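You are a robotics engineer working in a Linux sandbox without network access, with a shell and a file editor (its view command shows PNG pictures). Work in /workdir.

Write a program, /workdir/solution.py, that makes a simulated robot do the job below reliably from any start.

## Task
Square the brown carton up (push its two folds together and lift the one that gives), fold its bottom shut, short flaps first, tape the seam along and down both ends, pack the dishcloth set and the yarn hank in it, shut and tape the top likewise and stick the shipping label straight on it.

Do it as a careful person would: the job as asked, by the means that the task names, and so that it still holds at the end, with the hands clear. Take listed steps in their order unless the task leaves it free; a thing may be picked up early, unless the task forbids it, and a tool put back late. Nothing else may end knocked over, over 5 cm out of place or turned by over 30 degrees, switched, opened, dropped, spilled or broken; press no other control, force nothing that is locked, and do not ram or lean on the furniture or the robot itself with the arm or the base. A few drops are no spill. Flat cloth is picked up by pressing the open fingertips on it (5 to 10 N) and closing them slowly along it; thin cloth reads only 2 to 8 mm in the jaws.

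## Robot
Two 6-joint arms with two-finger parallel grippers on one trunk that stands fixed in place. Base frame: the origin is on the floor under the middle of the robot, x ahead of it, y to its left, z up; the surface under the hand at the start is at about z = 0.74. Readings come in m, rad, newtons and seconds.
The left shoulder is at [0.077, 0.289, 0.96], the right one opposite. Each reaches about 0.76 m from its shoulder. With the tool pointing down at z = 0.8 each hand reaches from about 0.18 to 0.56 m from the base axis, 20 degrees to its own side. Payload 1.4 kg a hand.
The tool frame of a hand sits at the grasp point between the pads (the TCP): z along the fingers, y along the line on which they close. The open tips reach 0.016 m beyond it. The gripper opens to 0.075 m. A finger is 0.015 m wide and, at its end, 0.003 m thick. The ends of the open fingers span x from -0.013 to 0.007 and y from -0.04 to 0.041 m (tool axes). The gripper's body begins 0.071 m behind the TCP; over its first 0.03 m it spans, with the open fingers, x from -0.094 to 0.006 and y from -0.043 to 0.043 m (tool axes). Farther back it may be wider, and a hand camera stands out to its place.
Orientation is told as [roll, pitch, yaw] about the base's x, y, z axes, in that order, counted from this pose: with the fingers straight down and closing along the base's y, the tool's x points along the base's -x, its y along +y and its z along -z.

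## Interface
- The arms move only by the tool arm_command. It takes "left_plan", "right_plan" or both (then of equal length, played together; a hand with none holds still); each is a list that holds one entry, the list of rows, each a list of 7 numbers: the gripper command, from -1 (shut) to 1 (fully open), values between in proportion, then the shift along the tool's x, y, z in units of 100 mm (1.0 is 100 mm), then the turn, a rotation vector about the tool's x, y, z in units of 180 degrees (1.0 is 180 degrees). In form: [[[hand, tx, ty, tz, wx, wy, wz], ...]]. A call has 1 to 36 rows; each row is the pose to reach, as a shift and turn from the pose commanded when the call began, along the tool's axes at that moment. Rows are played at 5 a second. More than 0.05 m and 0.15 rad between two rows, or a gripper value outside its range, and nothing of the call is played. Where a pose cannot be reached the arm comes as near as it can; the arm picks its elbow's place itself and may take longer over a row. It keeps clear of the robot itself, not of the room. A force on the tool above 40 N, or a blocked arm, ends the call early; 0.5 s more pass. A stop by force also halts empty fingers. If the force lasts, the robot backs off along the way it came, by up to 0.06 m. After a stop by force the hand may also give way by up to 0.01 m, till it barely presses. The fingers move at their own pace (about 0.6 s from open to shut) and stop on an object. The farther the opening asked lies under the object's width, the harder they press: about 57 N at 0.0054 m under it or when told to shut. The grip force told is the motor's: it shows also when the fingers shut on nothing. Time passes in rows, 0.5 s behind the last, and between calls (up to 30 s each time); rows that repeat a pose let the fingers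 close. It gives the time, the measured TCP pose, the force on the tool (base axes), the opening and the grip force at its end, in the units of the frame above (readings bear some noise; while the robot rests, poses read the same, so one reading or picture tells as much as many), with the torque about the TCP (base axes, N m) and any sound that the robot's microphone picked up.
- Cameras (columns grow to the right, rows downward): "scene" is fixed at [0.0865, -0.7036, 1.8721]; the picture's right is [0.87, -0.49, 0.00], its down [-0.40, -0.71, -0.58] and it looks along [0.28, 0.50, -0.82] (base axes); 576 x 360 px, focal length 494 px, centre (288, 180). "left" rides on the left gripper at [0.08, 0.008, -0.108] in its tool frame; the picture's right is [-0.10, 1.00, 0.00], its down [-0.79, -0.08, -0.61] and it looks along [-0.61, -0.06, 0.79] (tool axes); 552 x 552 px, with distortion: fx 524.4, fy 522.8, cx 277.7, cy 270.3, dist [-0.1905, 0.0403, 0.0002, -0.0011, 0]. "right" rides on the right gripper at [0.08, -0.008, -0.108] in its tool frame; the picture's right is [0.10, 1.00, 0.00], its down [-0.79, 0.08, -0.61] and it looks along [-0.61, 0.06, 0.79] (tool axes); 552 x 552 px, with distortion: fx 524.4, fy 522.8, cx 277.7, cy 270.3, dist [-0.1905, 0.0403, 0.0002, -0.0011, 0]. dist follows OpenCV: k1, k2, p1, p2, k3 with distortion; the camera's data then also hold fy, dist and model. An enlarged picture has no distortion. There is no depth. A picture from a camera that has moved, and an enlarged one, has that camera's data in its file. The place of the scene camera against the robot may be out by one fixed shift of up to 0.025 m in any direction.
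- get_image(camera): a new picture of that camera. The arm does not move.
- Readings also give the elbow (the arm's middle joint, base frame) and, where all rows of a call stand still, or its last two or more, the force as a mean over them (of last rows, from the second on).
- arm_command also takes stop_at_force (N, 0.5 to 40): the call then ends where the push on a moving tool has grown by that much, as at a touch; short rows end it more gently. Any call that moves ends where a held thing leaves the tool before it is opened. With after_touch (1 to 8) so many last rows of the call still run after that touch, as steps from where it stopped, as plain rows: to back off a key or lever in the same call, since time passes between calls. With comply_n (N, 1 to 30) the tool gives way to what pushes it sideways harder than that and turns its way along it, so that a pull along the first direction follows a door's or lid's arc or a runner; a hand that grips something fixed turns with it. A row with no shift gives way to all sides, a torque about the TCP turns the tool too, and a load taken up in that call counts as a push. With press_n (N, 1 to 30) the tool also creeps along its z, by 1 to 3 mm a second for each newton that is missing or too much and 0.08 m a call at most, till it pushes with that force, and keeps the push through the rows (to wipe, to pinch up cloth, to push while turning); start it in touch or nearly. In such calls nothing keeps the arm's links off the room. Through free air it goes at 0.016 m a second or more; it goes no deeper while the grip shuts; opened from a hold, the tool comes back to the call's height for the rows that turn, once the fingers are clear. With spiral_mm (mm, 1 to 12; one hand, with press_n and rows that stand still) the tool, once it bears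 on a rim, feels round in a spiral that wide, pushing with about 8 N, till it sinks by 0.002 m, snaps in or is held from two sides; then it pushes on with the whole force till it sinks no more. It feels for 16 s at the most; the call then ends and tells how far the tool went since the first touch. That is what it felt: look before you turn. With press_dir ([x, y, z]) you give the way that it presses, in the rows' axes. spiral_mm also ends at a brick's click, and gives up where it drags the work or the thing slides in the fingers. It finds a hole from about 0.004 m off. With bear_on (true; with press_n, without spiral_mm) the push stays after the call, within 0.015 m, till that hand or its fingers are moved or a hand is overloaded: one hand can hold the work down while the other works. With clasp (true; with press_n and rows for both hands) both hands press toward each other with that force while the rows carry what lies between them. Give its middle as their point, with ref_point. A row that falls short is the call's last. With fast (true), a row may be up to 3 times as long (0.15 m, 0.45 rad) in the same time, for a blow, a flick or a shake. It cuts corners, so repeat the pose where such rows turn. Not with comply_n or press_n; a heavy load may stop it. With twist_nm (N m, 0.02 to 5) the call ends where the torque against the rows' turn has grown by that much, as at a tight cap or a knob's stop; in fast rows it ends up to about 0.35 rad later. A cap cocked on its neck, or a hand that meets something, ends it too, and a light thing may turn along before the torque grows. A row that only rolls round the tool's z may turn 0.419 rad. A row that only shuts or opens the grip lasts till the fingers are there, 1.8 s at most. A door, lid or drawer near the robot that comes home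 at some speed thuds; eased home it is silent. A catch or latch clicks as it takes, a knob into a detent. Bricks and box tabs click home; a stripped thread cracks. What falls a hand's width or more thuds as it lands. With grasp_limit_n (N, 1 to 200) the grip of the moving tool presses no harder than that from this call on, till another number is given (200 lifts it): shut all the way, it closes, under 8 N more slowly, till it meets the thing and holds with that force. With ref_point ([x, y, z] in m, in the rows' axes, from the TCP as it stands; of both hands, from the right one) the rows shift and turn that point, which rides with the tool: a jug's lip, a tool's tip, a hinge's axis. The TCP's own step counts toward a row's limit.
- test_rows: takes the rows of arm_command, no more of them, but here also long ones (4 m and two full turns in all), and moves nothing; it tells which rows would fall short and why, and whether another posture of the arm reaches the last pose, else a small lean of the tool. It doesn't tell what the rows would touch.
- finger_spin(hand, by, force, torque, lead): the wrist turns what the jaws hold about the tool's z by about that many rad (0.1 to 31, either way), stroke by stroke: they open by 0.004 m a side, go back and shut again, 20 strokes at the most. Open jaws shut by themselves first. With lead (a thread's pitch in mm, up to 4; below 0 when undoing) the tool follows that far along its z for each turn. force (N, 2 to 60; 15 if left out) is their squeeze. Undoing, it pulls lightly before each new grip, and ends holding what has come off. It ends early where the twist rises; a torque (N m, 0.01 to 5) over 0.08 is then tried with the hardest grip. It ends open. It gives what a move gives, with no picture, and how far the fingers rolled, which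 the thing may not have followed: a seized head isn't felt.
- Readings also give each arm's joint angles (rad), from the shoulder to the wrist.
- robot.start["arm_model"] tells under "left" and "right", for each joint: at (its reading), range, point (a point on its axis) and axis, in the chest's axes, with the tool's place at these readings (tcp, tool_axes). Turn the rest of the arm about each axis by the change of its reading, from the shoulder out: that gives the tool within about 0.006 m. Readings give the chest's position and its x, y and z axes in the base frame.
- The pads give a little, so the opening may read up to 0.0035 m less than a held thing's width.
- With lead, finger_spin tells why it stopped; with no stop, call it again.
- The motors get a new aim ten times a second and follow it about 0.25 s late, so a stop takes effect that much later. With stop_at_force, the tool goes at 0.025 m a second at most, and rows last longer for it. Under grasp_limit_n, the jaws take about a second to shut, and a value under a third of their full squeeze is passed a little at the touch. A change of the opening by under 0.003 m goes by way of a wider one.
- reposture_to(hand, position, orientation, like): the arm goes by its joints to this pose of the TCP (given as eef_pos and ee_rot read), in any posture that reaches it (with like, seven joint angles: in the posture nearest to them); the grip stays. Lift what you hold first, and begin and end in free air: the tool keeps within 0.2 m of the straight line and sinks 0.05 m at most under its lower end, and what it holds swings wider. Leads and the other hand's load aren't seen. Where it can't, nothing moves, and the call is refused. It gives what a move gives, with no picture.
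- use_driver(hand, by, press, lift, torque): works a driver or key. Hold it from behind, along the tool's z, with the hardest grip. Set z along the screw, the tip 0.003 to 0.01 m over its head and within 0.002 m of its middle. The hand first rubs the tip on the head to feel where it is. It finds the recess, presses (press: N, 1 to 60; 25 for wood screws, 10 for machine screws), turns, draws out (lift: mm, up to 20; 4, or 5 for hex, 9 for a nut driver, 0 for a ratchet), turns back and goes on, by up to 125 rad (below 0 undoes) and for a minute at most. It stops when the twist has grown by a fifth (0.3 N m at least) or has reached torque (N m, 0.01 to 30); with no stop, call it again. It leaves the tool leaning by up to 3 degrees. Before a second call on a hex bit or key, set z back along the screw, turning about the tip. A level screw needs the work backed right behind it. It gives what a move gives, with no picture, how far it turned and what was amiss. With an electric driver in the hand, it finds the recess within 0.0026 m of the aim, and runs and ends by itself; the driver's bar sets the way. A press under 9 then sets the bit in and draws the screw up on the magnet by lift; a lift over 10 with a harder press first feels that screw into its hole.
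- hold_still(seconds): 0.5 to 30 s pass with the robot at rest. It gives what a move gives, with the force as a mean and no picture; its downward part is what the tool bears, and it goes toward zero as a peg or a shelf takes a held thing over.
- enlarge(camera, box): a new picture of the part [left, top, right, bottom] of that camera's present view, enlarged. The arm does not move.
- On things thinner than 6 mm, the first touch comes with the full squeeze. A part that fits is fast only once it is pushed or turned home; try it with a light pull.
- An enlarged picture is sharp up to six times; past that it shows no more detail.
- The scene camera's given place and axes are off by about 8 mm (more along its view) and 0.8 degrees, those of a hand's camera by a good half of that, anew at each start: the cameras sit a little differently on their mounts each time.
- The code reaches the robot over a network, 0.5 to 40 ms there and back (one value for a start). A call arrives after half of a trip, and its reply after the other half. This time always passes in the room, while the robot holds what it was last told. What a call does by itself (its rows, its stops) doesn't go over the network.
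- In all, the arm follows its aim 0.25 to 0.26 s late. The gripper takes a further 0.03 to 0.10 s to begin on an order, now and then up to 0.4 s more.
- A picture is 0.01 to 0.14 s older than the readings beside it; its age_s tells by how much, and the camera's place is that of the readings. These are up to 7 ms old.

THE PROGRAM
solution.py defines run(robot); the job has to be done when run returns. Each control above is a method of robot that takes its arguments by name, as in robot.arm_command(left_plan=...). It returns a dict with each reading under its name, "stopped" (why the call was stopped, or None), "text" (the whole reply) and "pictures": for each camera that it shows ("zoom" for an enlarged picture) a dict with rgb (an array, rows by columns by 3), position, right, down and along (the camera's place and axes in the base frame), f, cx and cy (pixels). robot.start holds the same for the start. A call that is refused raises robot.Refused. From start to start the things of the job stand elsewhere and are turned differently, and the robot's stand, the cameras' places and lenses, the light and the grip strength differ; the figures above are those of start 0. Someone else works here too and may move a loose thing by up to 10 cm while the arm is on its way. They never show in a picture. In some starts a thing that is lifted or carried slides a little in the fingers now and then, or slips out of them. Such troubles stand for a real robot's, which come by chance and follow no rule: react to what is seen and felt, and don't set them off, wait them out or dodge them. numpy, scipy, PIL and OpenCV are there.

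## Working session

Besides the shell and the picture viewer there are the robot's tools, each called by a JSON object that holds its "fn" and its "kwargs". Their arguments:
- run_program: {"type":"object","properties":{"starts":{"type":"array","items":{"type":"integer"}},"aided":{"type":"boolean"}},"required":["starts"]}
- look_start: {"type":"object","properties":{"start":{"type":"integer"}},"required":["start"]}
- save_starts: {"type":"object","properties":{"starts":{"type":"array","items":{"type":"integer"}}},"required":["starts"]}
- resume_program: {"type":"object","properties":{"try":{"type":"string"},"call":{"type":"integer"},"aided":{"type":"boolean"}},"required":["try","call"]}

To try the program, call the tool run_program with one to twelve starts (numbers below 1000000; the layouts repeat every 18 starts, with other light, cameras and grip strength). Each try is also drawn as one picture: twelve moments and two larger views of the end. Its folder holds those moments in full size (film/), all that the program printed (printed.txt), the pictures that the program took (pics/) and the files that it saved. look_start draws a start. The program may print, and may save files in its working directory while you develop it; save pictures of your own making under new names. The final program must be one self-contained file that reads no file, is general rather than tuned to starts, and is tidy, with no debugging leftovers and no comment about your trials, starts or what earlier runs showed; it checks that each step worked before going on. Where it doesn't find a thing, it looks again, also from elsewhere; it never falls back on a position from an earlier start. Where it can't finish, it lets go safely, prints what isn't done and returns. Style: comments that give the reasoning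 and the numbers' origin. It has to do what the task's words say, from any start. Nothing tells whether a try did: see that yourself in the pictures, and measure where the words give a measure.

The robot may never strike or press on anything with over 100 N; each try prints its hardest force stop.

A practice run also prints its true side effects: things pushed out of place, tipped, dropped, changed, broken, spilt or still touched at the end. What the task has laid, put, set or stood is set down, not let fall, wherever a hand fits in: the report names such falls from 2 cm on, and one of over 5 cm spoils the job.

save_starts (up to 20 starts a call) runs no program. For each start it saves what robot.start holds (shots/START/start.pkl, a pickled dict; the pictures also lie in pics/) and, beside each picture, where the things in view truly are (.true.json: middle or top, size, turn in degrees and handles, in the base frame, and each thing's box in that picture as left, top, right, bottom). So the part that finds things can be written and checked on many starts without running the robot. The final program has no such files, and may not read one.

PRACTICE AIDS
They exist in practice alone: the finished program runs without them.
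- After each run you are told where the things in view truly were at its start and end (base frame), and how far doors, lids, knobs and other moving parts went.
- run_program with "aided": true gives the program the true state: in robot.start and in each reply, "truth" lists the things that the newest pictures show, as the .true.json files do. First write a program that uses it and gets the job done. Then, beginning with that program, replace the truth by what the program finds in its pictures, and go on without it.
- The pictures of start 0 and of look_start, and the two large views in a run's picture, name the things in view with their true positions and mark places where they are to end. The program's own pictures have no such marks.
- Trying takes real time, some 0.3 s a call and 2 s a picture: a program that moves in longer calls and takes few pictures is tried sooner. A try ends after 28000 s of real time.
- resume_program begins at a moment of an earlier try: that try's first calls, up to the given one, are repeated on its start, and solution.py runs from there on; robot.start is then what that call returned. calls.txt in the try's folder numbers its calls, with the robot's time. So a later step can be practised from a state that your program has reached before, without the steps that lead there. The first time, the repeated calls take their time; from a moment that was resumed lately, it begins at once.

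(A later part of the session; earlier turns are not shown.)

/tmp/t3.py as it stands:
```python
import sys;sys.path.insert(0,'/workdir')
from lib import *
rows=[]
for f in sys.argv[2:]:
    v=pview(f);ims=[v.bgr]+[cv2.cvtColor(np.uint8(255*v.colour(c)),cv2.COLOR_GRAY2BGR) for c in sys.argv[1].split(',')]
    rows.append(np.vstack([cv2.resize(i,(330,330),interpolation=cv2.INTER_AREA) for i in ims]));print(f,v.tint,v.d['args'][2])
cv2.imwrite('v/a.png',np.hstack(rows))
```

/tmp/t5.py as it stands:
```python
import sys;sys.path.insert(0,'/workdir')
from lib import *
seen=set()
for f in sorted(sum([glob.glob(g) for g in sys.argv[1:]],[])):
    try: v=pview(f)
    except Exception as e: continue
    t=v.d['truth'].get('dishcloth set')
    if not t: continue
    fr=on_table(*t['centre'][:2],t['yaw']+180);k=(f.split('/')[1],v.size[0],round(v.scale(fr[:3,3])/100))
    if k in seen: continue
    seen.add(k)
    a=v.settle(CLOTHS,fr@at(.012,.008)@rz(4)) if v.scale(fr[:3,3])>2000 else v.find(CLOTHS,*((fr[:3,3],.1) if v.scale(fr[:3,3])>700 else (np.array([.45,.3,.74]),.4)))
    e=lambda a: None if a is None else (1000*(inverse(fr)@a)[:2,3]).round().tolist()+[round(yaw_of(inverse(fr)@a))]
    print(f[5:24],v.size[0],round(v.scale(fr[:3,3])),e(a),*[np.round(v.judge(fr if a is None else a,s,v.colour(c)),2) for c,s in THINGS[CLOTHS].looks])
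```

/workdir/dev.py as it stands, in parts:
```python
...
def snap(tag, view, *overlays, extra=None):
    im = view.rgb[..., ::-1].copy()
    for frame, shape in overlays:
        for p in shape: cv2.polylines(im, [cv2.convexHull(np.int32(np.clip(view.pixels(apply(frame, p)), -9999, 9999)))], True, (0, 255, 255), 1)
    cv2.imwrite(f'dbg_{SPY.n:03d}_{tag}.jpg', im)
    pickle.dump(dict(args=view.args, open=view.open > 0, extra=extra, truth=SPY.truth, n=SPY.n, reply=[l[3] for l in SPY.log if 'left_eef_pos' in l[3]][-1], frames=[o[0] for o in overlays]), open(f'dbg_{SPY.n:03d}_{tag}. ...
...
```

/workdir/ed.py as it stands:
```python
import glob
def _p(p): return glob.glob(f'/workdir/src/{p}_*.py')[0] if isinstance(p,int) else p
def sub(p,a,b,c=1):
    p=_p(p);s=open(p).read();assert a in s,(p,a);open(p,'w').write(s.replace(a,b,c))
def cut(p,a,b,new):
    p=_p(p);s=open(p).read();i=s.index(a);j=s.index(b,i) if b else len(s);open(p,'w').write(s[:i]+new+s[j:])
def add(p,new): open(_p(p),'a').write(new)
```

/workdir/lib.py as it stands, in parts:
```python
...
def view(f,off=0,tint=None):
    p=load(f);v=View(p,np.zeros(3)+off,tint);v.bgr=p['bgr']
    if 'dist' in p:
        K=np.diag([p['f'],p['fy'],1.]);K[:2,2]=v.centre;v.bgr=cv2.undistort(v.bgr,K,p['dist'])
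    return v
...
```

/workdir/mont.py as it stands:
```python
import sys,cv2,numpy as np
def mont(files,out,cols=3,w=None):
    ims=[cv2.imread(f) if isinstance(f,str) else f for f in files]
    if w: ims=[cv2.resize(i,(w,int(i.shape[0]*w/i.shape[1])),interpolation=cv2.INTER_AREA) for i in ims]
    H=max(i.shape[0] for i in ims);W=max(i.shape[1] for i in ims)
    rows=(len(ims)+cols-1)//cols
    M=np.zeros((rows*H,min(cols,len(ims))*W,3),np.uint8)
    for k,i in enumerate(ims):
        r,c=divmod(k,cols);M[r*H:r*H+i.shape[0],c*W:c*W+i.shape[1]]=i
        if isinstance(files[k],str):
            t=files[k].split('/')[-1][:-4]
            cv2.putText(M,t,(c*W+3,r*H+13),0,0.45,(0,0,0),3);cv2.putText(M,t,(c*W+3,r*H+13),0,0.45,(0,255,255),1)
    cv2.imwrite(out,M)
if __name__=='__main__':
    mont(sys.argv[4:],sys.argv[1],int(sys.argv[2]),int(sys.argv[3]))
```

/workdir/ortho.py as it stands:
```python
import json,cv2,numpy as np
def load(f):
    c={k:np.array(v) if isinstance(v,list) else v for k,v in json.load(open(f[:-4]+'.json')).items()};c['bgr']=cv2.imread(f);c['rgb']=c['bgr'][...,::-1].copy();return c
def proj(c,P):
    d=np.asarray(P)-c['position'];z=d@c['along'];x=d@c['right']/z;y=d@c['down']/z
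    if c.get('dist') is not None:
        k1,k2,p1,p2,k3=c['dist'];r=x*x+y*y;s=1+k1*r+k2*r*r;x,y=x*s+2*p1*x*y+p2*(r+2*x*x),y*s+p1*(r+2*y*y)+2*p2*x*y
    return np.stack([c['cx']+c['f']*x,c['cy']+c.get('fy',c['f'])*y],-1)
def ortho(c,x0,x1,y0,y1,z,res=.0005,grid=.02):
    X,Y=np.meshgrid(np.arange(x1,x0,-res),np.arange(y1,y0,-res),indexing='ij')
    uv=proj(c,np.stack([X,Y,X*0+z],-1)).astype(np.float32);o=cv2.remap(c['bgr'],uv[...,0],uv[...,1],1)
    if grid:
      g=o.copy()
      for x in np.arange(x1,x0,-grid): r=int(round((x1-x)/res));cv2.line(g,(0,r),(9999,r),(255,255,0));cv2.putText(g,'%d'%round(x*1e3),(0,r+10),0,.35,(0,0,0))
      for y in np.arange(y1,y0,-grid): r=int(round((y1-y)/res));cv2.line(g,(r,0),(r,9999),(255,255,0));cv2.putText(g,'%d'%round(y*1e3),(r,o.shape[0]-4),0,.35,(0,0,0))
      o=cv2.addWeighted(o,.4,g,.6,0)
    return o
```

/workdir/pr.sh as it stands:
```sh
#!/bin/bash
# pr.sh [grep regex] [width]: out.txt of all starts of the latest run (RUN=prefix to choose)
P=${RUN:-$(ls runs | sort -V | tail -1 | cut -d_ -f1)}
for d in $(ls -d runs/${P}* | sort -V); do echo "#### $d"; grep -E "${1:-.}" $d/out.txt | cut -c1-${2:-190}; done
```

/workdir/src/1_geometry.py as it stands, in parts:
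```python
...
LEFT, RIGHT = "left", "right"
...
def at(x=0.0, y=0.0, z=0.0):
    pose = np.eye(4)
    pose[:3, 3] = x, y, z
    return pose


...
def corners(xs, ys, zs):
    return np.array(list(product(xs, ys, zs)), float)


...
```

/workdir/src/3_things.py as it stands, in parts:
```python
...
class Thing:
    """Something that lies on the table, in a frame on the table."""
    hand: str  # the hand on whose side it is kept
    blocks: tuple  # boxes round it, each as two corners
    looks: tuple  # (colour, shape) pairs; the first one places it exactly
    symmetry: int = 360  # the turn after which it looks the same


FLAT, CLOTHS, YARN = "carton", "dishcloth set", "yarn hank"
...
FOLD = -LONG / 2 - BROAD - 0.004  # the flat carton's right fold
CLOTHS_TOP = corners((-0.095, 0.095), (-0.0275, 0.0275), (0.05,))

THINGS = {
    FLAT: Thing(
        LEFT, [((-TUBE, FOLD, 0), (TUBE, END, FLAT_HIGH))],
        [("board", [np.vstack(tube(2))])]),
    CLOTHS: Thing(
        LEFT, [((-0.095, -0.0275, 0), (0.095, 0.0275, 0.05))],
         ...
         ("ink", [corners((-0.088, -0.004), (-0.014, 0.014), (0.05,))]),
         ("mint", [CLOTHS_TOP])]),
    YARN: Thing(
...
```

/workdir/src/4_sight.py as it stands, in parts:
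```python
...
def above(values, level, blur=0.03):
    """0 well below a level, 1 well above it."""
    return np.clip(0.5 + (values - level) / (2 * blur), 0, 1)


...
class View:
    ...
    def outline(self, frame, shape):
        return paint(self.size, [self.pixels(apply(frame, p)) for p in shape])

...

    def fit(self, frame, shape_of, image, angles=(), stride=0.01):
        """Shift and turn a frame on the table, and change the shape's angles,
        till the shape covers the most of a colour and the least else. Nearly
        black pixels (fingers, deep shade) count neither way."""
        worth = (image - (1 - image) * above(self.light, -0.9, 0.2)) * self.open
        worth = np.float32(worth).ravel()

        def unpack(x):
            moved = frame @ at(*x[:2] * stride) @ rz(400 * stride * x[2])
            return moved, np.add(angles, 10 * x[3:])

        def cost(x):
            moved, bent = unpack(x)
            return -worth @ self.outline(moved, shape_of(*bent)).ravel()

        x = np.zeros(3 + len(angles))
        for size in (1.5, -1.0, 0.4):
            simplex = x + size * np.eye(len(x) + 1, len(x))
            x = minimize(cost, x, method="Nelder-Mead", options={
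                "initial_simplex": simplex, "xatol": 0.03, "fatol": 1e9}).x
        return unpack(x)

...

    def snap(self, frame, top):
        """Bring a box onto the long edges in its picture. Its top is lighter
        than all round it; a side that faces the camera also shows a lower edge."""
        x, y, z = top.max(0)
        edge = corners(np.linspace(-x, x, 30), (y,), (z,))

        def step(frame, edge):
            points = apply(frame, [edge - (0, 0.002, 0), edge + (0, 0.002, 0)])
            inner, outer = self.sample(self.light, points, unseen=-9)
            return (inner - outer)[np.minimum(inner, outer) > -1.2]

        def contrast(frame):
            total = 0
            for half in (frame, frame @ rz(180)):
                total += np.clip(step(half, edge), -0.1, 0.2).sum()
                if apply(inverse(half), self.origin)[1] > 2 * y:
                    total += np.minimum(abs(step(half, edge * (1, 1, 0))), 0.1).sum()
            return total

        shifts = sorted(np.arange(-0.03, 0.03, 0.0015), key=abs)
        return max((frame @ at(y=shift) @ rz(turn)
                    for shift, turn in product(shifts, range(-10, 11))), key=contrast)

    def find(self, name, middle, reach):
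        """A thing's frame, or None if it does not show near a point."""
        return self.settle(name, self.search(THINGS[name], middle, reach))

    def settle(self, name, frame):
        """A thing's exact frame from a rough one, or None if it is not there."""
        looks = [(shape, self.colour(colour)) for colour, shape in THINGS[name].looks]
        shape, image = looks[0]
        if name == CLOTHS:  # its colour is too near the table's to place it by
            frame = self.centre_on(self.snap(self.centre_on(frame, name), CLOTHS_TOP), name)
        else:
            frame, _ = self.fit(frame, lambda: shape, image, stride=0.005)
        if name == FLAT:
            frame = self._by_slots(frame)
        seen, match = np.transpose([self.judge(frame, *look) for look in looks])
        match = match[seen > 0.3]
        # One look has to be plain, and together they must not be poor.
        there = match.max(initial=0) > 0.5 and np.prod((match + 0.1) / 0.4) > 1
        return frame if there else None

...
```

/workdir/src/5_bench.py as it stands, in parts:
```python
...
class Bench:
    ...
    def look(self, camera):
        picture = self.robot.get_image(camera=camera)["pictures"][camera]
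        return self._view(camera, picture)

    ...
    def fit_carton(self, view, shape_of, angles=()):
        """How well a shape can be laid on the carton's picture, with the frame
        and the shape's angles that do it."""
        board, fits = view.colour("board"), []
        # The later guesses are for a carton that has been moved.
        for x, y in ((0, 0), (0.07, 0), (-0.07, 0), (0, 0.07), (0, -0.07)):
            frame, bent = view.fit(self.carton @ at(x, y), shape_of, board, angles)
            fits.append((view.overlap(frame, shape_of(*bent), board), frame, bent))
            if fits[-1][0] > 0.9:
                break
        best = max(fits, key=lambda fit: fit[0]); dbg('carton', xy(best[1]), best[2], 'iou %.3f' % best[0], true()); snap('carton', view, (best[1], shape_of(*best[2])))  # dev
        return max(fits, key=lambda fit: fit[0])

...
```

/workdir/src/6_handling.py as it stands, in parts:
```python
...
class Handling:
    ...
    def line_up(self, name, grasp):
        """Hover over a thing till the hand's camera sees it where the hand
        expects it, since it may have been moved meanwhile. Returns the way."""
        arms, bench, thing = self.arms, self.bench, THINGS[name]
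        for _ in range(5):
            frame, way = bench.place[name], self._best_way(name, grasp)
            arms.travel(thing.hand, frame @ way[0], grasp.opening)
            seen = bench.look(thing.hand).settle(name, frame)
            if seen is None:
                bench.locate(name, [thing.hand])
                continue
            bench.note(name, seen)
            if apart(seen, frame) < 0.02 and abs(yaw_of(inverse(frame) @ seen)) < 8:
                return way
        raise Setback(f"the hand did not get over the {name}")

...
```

View /workdir/v/a.png

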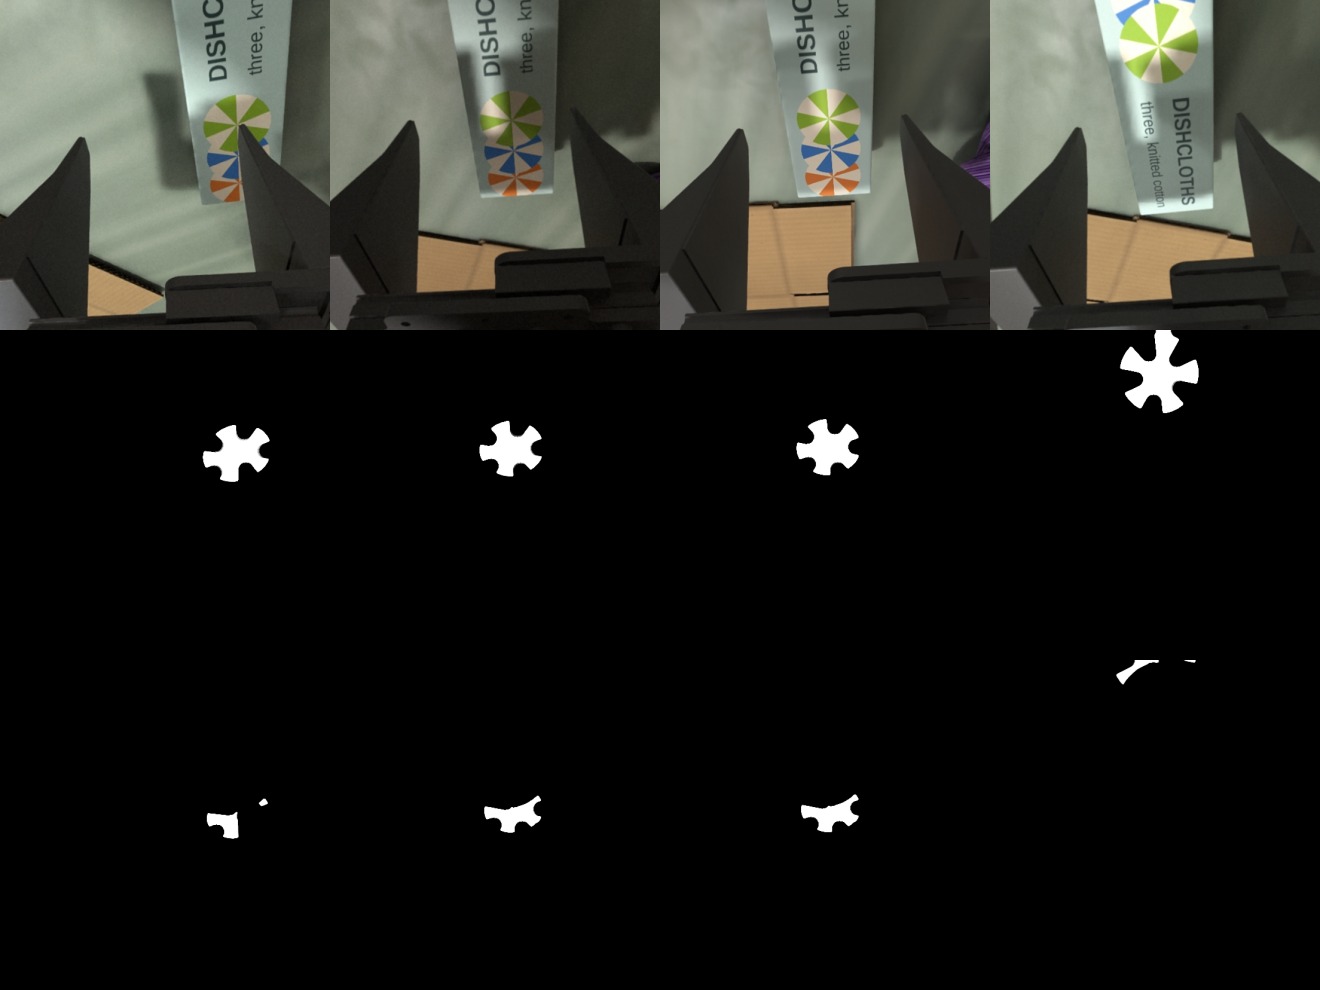

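```bash
cd /workdir && cat > /tmp/e.py <<'EOF'
from ed import *
sub(3,'''    looks: tuple  # (colour, shape) pairs; the first one places it exactly
    symmetry: int = 360  # the turn after which it looks the same
''','''    looks: tuple  # (colour, shape) pairs
    symmetry: int = 360  # the turn after which it looks the same
    sharp: int = 1  # so many of the looks, the first ones, place it exactly
''')
sub(3,'''         ("mint", [CLOTHS_TOP])]),''','''         ("mint", [corners((-0.095, 0.095), (-0.0275, 0.0275), (0.05,))])], sharp=3),''')
sub(3,'''CLOTHS_TOP = corners((-0.095, 0.095), (-0.0275, 0.0275), (0.05,))
''','')
cut(4,'''    def snap(self''','''    def find(self''','')
sub(4,'''    def fit(self, frame, shape_of, image, angles=(), stride=0.01):
        """Shift and turn a frame on the table, and change the shape's angles,
        till the shape covers the most of a colour and the least else. Nearly
        black pixels (fingers, deep shade) count neither way."""
        worth = (image - (1 - image) * above(self.light, -0.9, 0.2)) * self.open
        worth = np.float32(worth).ravel()
''','''    def fit(self, frame, shapes_of, images, angles=(), stride=0.01):
        """Shift and turn a frame on the table, and change the shapes' angles,
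        till each shape covers the most of its colour and the least else. Nearly
        black pixels (fingers, deep shade) count neither way."""
        lit = above(self.light, -0.9, 0.2)
        worths = [np.float32((image - (1 - image) * lit) * self.open).ravel() for image in images]
''')
sub(4,'''            return -worth @ self.outline(moved, shape_of(*bent)).ravel()
''','''            return -sum(worth @ self.outline(moved, shape).ravel()
                        for worth, shape in zip(worths, shapes_of(*bent)))
''')
cut(4,'''        shape, image = looks[0]
''','''        if name == FLAT:
            frame = self._by''','''        shapes, images = zip(*looks[:THINGS[name].sharp])
        frame, _ = self.fit(frame, lambda: shapes, images, stride=0.005)
''')
sub(5,'''view.fit(self.carton @ at(x, y), shape_of, board, angles)''','''view.fit(self.carton @ at(x, y), lambda *a: [shape_of(*a)], [board], angles)''')
sub(6,'''            seen = bench.look(thing.hand).settle(name, frame)
            if seen is None:
''','''            view = bench.look(thing.hand)
            seen = view.settle(name, frame)
            if seen is None and thing.hand == LEFT:  # an item shows whole from here
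                seen = view.find(name, frame[:3, 3], 0.06)
            if seen is None:
''')
EOF
PYTHONPATH=. python3 /tmp/e.py && python3 build.py && sed -i 's/    if k in seen: continue/    if k in seen or v.judge(fr,THINGS[CLOTHS].looks[0][1],v.open)[0]<.3: continue/; s/,\*\[np.round(v.judge.*/,*[round(v.judge(fr if a is None else a,s,v.colour(c))[1],2) for c,s in THINGS[CLOTHS].looks])/' /tmp/t5.py && python3 /tmp/t5.py 'runs/063*/dbg_*find_dish.pkl' 'runs/062_start[13457]/dbg_*find_dish.pkl' | awk '{print}' | cut -c1-90
```

```text
UNKNOWN lastindex _play 479
062_start1/dbg_089_ 360 430 [-3.0, -9.0, 0] 0.75 0.27 0.5 0.89
062_start1/dbg_090_ 360 1011 [-2.0, -8.0, 1] 0.77 0.73 0.43 0.9
062_start1/dbg_102_ 552 2454 [-10.0, 4.0, -1] 0.75 0.84 0.46 0.57
062_start3/dbg_094_ 360 462 [5.0, 3.0, 0] 0.69 0.24 0.31 0.85
062_start3/dbg_095_ 360 1029 [6.0, 4.0, 0] 0.77 0.67 0.36 0.86
062_start3/dbg_106_ 552 2490 [2.0, 5.0, -2] 0.62 0.73 0.51 0.66
062_start4/dbg_094_ 360 461 [-4.0, -3.0, -1] 0.78 0.4 0.32 0.88
062_start4/dbg_095_ 360 1027 [-5.0, -2.0, 0] 0.82 0.77 0.42 0.9
062_start5/dbg_093_ 552 1285 [-6.0, 2.0, 0] 0.86 0.31 0.42 0.72
062_start7/dbg_092_ 360 465 [-1.0, 4.0, 174] 0.0 0.0 0.78 0.46
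062_start7/dbg_093_ 360 980 [1.0, -4.0, -176] 0.0 0.0 0.9 0.64
062_start7/dbg_103_ 552 2173 [-18.0, 6.0, -2] 0.78 0.76 0.5 0.9
062_start7/dbg_107_ 552 2136 [-18.0, 0.0, 7] 0.79 0.75 0.35 0.72
063_start1/dbg_095_ 360 425 [-1.0, -4.0, -1] 0.73 0.27 0.53 0.9
063_start1/dbg_096_ 360 999 [-2.0, -4.0, 0] 0.77 0.72 0.44 0.92
063_start1/dbg_111_ 552 2436 [-2.0, 1.0, -1] 0.78 0.87 0.46 0.53
063_start10/dbg_094 360 452 [-1.0, -1.0, -1] 0.74 0.23 0.39 0.86
063_start10/dbg_095 360 1041 [-0.0, 0.0, 0] 0.71 0.62 0.37 0.86
063_start10/dbg_108 552 2412 [3.0, -3.0, 0] 0.63 0.0 0.5 0.81
063_start11/dbg_196 360 415 [18.0, 111.0, -9] 0.58 0.0 0.46 0.8
063_start11/dbg_197 360 964 [17.0, 110.0, -11] 0.8 0.65 0.34 0.84
063_start11/dbg_215 552 2498 [-0.0, 5.0, -1] 0.63 0.56 0.44 0.86
063_start11/dbg_260 552 2556 [-1.0, 5.0, 0] 0.64 0.61 0.46 0.81
063_start12/dbg_093 360 452 [7.0, -8.0, -2] 0.74 0.28 0.47 0.85
063_start12/dbg_094 360 1037 [8.0, -9.0, -1] 0.87 0.83 0.83 0.89
063_start12/dbg_109 552 2437 [-14.0, 7.0, -1] 0.7 0.76 0.46 0.55
063_start12/dbg_111 360 447 [3.0, -1.0, 1] 0.76 0.25 0.67 0.83
063_start13/dbg_095 360 429 [2.0, 3.0, 1] 0.62 0.0 0.37 0.86
063_start13/dbg_096 360 1035 [1.0, 3.0, 1] 0.84 0.63 0.32 0.9
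063_start13/dbg_111 552 2520 [-4.0, -1.0, 0] 0.73 0.83 0.47 0.9
063_start14/dbg_089 360 455 None 0.44 0.0 0.22 0.81
063_start14/dbg_091 552 1795 [2.0, -2.0, -1] 0.67 0.71 0.45 0.6
063_start14/dbg_106 552 2474 [-4.0, -1.0, 0] 0.63 0.4 0.52 0.56
063_start15/dbg_089 360 436 [20.0, -5.0, -1] 0.66 0.03 0.43 0.82
063_start15/dbg_090 360 1044 [22.0, -5.0, 0] 0.84 0.65 0.47 0.88
063_start15/dbg_105 552 2500 [-18.0, 2.0, -1] 0.68 0.72 0.45 0.66
063_start15/dbg_170 552 2446 [-18.0, 2.0, -2] 0.71 0.71 0.45 0.73
063_start16/dbg_089 360 478 [-6.0, -3.0, -1] 0.74 0.18 0.59 0.86
063_start16/dbg_090 360 1056 [-5.0, -3.0, 0] 0.87 0.81 0.81 0.91
063_start16/dbg_105 552 2578 [1.0, -2.0, -1] 0.77 0.88 0.48 0.73
063_start17/dbg_093 360 426 [-3.0, -4.0, -1] 0.73 0.14 0.45 0.81
063_start17/dbg_094 360 1021 [-2.0, -3.0, 1] 0.86 0.75 0.6 0.86
063_start17/dbg_106 552 2514 [3.0, 3.0, 1] 0.62 0.0 0.53 0.84
063_start9/dbg_091_ 360 430 [4.0, -59.0, -177] 0.73 0.05 0.34 0.79
063_start9/dbg_092_ 360 1016 [4.0, -61.0, -180] 0.88 0.82 0.94 0.84
063_start9/dbg_107_ 552 2506 [2.0, 11.0, 0] 0.72 0.36 0.5 0.72
063_start9/dbg_109_ 552 2219 [0.0, 9.0, 0] 0.81 0.87 0.51 0.91
063_start9/dbg_111_ 552 2000 [3.0, 10.0, 0] 0.86 0.83 0.52 0.93
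063_start9/dbg_113_ 552 1805 [4.0, 10.0, 0] 0.87 0.0 0.52 0.87
063_start9/dbg_391_ 552 2444 [2.0, 10.0, 0] 0.6 0.39 0.49 0.72
063_start9/dbg_395_ 552 1919 [3.0, 10.0, 0] 0.87 0.84 0.52 0.93
```

```bash
cd /workdir && for s in 1 11 13 14 17; do echo "## $s"; grep -E -B2 'SETBACK|FAILED' runs/063_start$s/out.txt | cut -c1-260 | head -14; done
```

```text
## 1
[117] inhand dishcloth set 0.0545 [ 0. -4. 28.] 
[121] !! ay_ready:2088>locate:1139>stand_back:1117>park:574>travel:560>_run:406 stopped stopped in row 10 (left hand): the arm was blocked (forearm on something outside); the commanded pose is now the measured one
[121] SETBACK lay_ready:2088>locate:1139>stand_back:1117>park:574>travel:560 stopped in row 10 (left hand): the arm was blocked (forearm on something outside); the commanded pose is now the measured one T fw[.45,-0.064,.742]-63 t0 wall - b[0,-,0,0] t[-,-,-,-]
[126] carton (0.45, -0.062, 27.5) [] iou 0.980 T fw[.45,-0.064,.742]-63 t0 wall - b[-,-,-,0] t[-,-,-,-]
[128] !! ay_ready:2088>locate:1139>stand_back:1117>park:574>travel:560>_run:406 stopped stopped in row 3 (left hand): the arm was blocked (forearm on something outside); the commanded pose is now the measured one
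[128] SETBACK lay_ready:2088>locate:1139>stand_back:1117>park:574>travel:560 stopped in row 3 (left hand): the arm was blocked (forearm on something outside); the commanded pose is now the measured one T fw[.45,-0.064,.742]-63 t0 wall - b[-,-,-,0] t[-,-,-,-]
[133] carton (0.45, -0.062, 27.6) [] iou 0.981 T fw[.45,-0.064,.742]-63 t0 wall - b[-,-,-,0] t[-,-,-,-]
[135] !! ay_ready:2088>locate:1139>stand_back:1117>park:574>travel:560>_run:406 stopped stopped in row 4 (left hand): the arm was blocked (forearm on something outside); the commanded pose is now the measured one
[135] SETBACK lay_ready:2088>locate:1139>stand_back:1117>park:574>travel:560 stopped in row 4 (left hand): the arm was blocked (forearm on something outside); the commanded pose is now the measured one T fw[.45,-0.064,.742]-63 t0 wall - b[-,-,-,0] t[-,-,-,-]
[135] == FAILED Setback('stopped in row 4 (left hand): the arm was blocked (forearm on something outside); the commanded pose is now the measured one') T fw[.45,-0.064,.742]-63 t0 wall - b[-,-,-,0] t[-,-,-,-] 
## 11
[97] !! k:574>travel:560>_run:415>_run:415>_run:415>_run:415>_run:415>_run:406 left hand out of reach row 1 (row 1: joint 4 at its end (1 is at the shoulder); short by 0.03 m and 0.087 rad)
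[98] !! vel:560>_run:415>_run:415>_run:415>_run:415>_run:415>_run:415>_run:406 left hand out of reach row 1 (row 1: joint 4 at its end (1 is at the shoulder); short by 0.024 m and 0.07 rad)
[98] SETBACK plan:2068>survey:1214>locate:1139>stand_back:1117>park:574>travel:560 the robot is in its own way T wall - b[-,-,-,-] t[-,-,-,-]
--
[279] sq 2 6 [-0.001  0.113 -0.003] [-0.002 -0.268  0.009] 5.2 -8.5  2 b
[280] !! mpt:2010>square_up:2101>push_folds_together:1620>squeeze:1611>_run:406 stopped stopped in row 4 (right hand): the arm was blocked (hand on something outside); the commanded pose is now the measured one
[280] SETBACK square_up:2101>push_folds_together:1620>squeeze:1611 stopped in row 4 (right hand): the arm was blocked (hand on something outside); the commanded pose is now the measured one T wall 2 b[0,-,0,0] t[0,0,0,0]
--
[295] sq 2 6 [ 0.003  0.113 -0.001] [-0.002 -0.269  0.009] 3.7 -6.1  2 b
[296] !! mpt:2010>square_up:2101>push_folds_together:1620>squeeze:1611>_run:406 stopped stopped in row 4 (right hand): the arm was blocked (hand on something outside); the commanded pose is now the measured one
[296] SETBACK square_up:2101>push_folds_together:1620>squeeze:1611 stopped in row 4 (right hand): the arm was blocked (hand on something outside); the commanded pose is now the measured one T wall 2 b[0,-,0,0] t[0,0,0,0]
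--
[308] carton (0.449, 0.197, -12.6) [] iou 0.818 T wall 2 b[0,-,0,0] t[0,0,0,0]
[309] table [-0.     0.113 -0.002] [-0.003 -0.295  0.009]
## 13
[306] !! :1853>travel:560>_run:415>_run:415>_run:415>_run:415>_run:415>_run:406 right hand out of reac row 1 (row 1: the arm would meet the other arm; short by 0.029 m and 0.07 rad)
[307] !! vel:560>_run:415>_run:415>_run:415>_run:415>_run:415>_run:415>_run:406 right hand out of reac row 1 (row 1: the arm would meet the other arm; short by 0.031 m and 0.07 rad)
[307] SETBACK tape:2143>put_gun_back:1853>travel:560 the robot is in its own way T mid(.438,-0.02,.866,55.6) fw[.394,-0.083,.866]-35 t90 wall 90 b[90,90,90,90] t[0,-,2,0]
--
[318] !! :1853>travel:560>_run:415>_run:415>_run:415>_run:415>_run:415>_run:406 right hand out of reac row 1 (row 1: the arm would meet the other arm; short by 0.025 m and 0.035 rad)
[319] !! vel:560>_run:415>_run:415>_run:415>_run:415>_run:415>_run:415>_run:406 right hand out of reac row 1 (row 1: the arm would meet the other arm; short by 0.025 m and 0.035 rad)
[319] == FAILED Setback('the robot is in its own way') T mid(.438,-0.02,.866,55.6) fw[.394,-0.083,.866]-35 t90 wall 90 b[90,90,90,90] t[0,-,2,0] 
## 14
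[251] !! n:1839>take:1387>_run:415>_run:415>_run:415>_run:415>_run:415>_run:406 right hand out of reac row 1 (row 1: the arm would meet the robot's body; short by 0.026 m and 0.017 rad)
[252] !! ke:1387>_run:415>_run:415>_run:415>_run:415>_run:415>_run:415>_run:406 right hand out of reac row 1 (row 1: the arm would meet the robot's body; short by 0.028 m and 0.017 rad)
[252] SETBACK tape:2141>take_gun:1839>take:1387 the robot is in its own way T mid(.392,-0.022,.866,51.5) fw[.344,-0.083,.866]-38 t90 wall 90 b[90,90,90,89] t[1,-,2,0]
--
[272] !! n:1839>take:1387>_run:415>_run:415>_run:415>_run:415>_run:415>_run:406 right hand out of reac row 1 (row 1: the arm would meet the robot's body; short by 0.024 m and 0.0 rad)
[273] !! ke:1387>_run:415>_run:415>_run:415>_run:415>_run:415>_run:415>_run:406 right hand out of reac row 1 (row 1: the arm would meet the robot's body; short by 0.024 m and 0.0 rad)
[273] SETBACK tape:2141>take_gun:1839>take:1387 the robot is in its own way T mid(.399,-0.022,.866,49.9) fw[.349,-0.081,.866]-40 t90 wall 90 b[90,90,90,90] t[1,-,1,1]
--
[293] !! n:1839>take:1387>_run:415>_run:415>_run:415>_run:415>_run:415>_run:406 right hand out of reac row 1 (row 1: the arm would meet the robot's body; short by 0.026 m and 0.0 rad)
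[294] !! ke:1387>_run:415>_run:415>_run:415>_run:415>_run:415>_run:415>_run:406 right hand out of reac row 1 (row 1: the arm would meet the robot's body; short by 0.025 m and 0.0 rad)
[294] SETBACK tape:2141>take_gun:1839>take:1387 the robot is in its own way T mid(.406,-0.022,.866,47.7) fw[.354,-0.078,.866]-42 t90 wall 90 b[90,90,90,90] t[1,-,1,1]
[294] == FAILED Setback('the robot is in its own way') T mid(.406,-0.022,.866,47.7) fw[.354,-0.078,.866]-42 t90 wall 90 b[90,90,90,90] t[1,-,1,1] 
## 17
[457] confirm 0.93 seen 0.59
[459] clamp 0.2575 [0.002 0.132 0.064] [ 0.003 -0.126  0.061]
[460] SETBACK turn:2125>bring:2120>carry:1711 the hands did not meet the carton's end walls T mid(.417,.007,.792,60.7) fw[.455,.074,.792]-29 t90 wall 90 b[90,90,-,90] t[90,90,90,90]
--
[469] confirm 0.94 seen 0.66
[471] clamp 0.2536 [0.003 0.13  0.062] [ 0.001 -0.124  0.061]
[472] SETBACK turn:2125>bring:2120>carry:1711 the hands did not meet the carton's end walls T mid(.42,.004,.792,59.9) fw[.459,.071,.792]-30 t90 wall 90 b[90,90,-,90] t[90,90,90,90]
```

```bash
cd /workdir && grep -E 'edge|shift|cal |gauge|WARN' runs/063_start1/out.txt | cut -c1-220; python3 - <<'EOF'
from lib import *
L=pickle.load(open('runs/063_start1/log.pkl','rb'))
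for n,name,w,r in L:
    if n in(120,121,128,135): 
        q=np.array(r['left_joint angles']);print(n,r['left_eef_pos'],q,r['left_elbow'],r['left_force'])
EOF
rm -f v/a.png; python3 mont.py v/a.png 2 700 $(ls runs/063_start1/film/* | tail -2) $(ls runs/063_start1/dbg_*table.jpg | tail -2); ls runs/063_start1/film/
```

```text
[7] edge 0.27 leaflet (0.743, -0.134, 5.7) walls -0.8 0.55
[41] WARN choose _touch:1245 l [-0.08, 25.0] spare -0.22 gap -0.043 not yet seen 0.0s
[43] WARN reach attempt:2010>plan:2068>survey:1212>_calibrate:1275>_touch:1248 left [0.8  1.41 0.24 1.06 1.57 0.  ] -0.0449
[44] WARN reach tempt:2010>plan:2068>survey:1212>_calibrate:1275>_touch:1249>lower:420 left [ 0.8   1.46  0.24  1.01  1.57 -0.  ] -0.0626
[49] WARN reach attempt:2010>plan:2068>survey:1212>_calibrate:1275>_touch:1252 left [ 0.8   1.47  0.24  0.99  1.57 -0.  ] -0.0532
[82] WARN choose _touch:1245 r [-0.14, 5.0] spare 0.28 gap -0.015 not yet seen 0.0s
[91] cal [  9.   4.  14.  35.  34. -58.] [ 9. 18. -6.  3. 22. -3.] [10. -4. 10.] [-1.  3. 12.] [ 3. -5. -1.] [ 3.  2. -4.] [-26.  -6. -17.]
[108] edge 0.27 leaflet (0.743, -0.13, 5.7) walls -0.8 0.75
[108] gauge (-3-1j) 0.4321 res [-1. +0.j -1. +6.j  4. +5.j -1.-10.j -1. -1.j]
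[115] shift dishcloth set (0.429, 0.228, -85.0) (0.43, 0.4, 0.0) 0.1722
120 [0.4354, 0.4067, 0.8399] [-0.267  0.663  0.     1.494  0.929  1.546 -0.187] [0.2361, 0.348, 1.1679] [-0.2, 0.0, -1.2]
121 [0.3356, 0.5188, 0.9473] [-0.677  0.339  0.     1.543  1.115  1.497 -0.229] [0.1439, 0.367, 1.2091] [-0.9, -0.5, 0.5]
128 [0.3157, 0.5178, 1.0276] [-0.705  0.29   0.     1.285  1.41   1.508 -0.241] [0.133, 0.362, 1.2132] [0.5, -1.6, 0.1]
135 [0.2946, 0.5172, 1.0454] [-0.747  0.225  0.     1.293  1.45   1.504 -0.26 ] [0.1178, 0.354, 1.2169] [-2.0, -1.8, -2.4]
00_0s.png
01_8s.png
02_33s.png
03_44s.png
04_65s.png
05_88s.png
06_111s.png
07_132s.png
08_149s.png
09_168s.png
10_197s.png
11_218s.png
```

View /workdir/v/a.png

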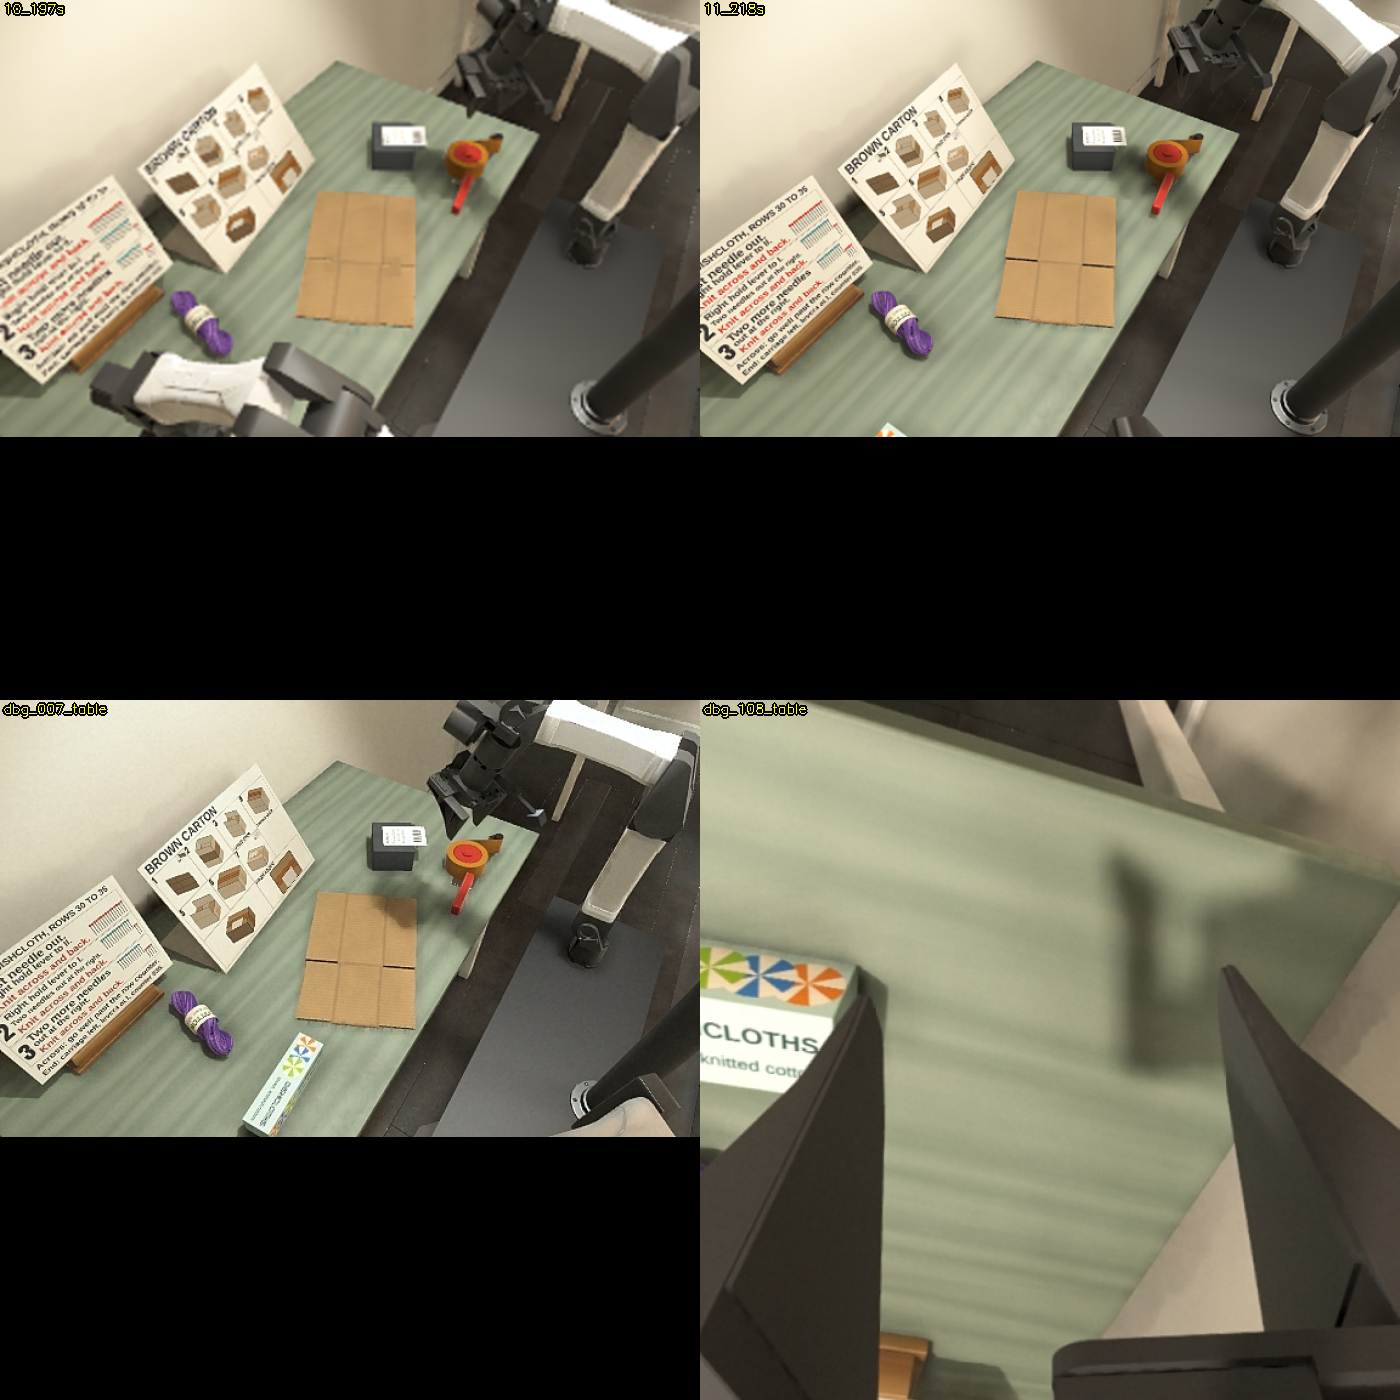

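```bash
cd /workdir && RUN=063 ./pr.sh 'edge' | grep -v '^\[[0-9]\]' | paste - - | cut -c1-120; python3 /tmp/t3.py table $(for s in 1 10 11 14 9; do ls runs/063_start$s/dbg_*table.pkl | tail -1; done)
```

```text
#### runs/063_start1	[108] edge 0.27 leaflet (0.743, -0.13, 5.7) walls -0.8 0.75
#### runs/063_start9	[104] edge 0.23 leaflet (0.7, 0.126, 8.5) walls -0.52 0.78
#### runs/063_start10	[105] edge 0.23 leaflet (0.72, -0.113, 0.0) walls -0.8 0.57
#### runs/063_start11	[107] edge 0.22 leaflet (0.649, 0.002, 21.8) walls -0.72 0.62
[212] edge 0.229 leaflet (0.694, -0.039, -11.3) walls -0.77 0.66	#### runs/063_start12
[106] edge 0.23 leaflet (0.698, 0.023, -5.7) walls -0.52 0.7	#### runs/063_start13
[108] edge 0.32 leaflet (0.772, 0.069, 11.3) walls -0.54 0.72	#### runs/063_start14
[103] edge 0.177 leaflet (0.595, -0.029, 5.7) walls -0.42 0.67	#### runs/063_start15
[102] edge 0.29 leaflet (0.78, 0.047, 0.0) walls -0.43 0.7	#### runs/063_start16
[102] edge 0.18 leaflet (0.667, 0.002, -5.7) walls -0.46 0.62	#### runs/063_start17
[103] edge 0.23 leaflet (0.72, 0.048, 0.0) walls -0.4 0.71	
runs/063_start1/dbg_108_table.pkl [-0.01   0.205  5.106] [-0.013  0.201  5.067]
runs/063_start10/dbg_105_table.pkl [-0.071  0.147  4.941] [-0.068  0.133  5.007]
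runs/063_start11/dbg_212_table.pkl [-0.195  0.084  5.083] [-0.188  0.071  5.107]
runs/063_start14/dbg_103_table.pkl [-0.016  0.24   4.768] [-0.021  0.218  4.884]
runs/063_start9/dbg_104_table.pkl [-0.072  0.131  5.057] [-0.076  0.131  5.151]
```

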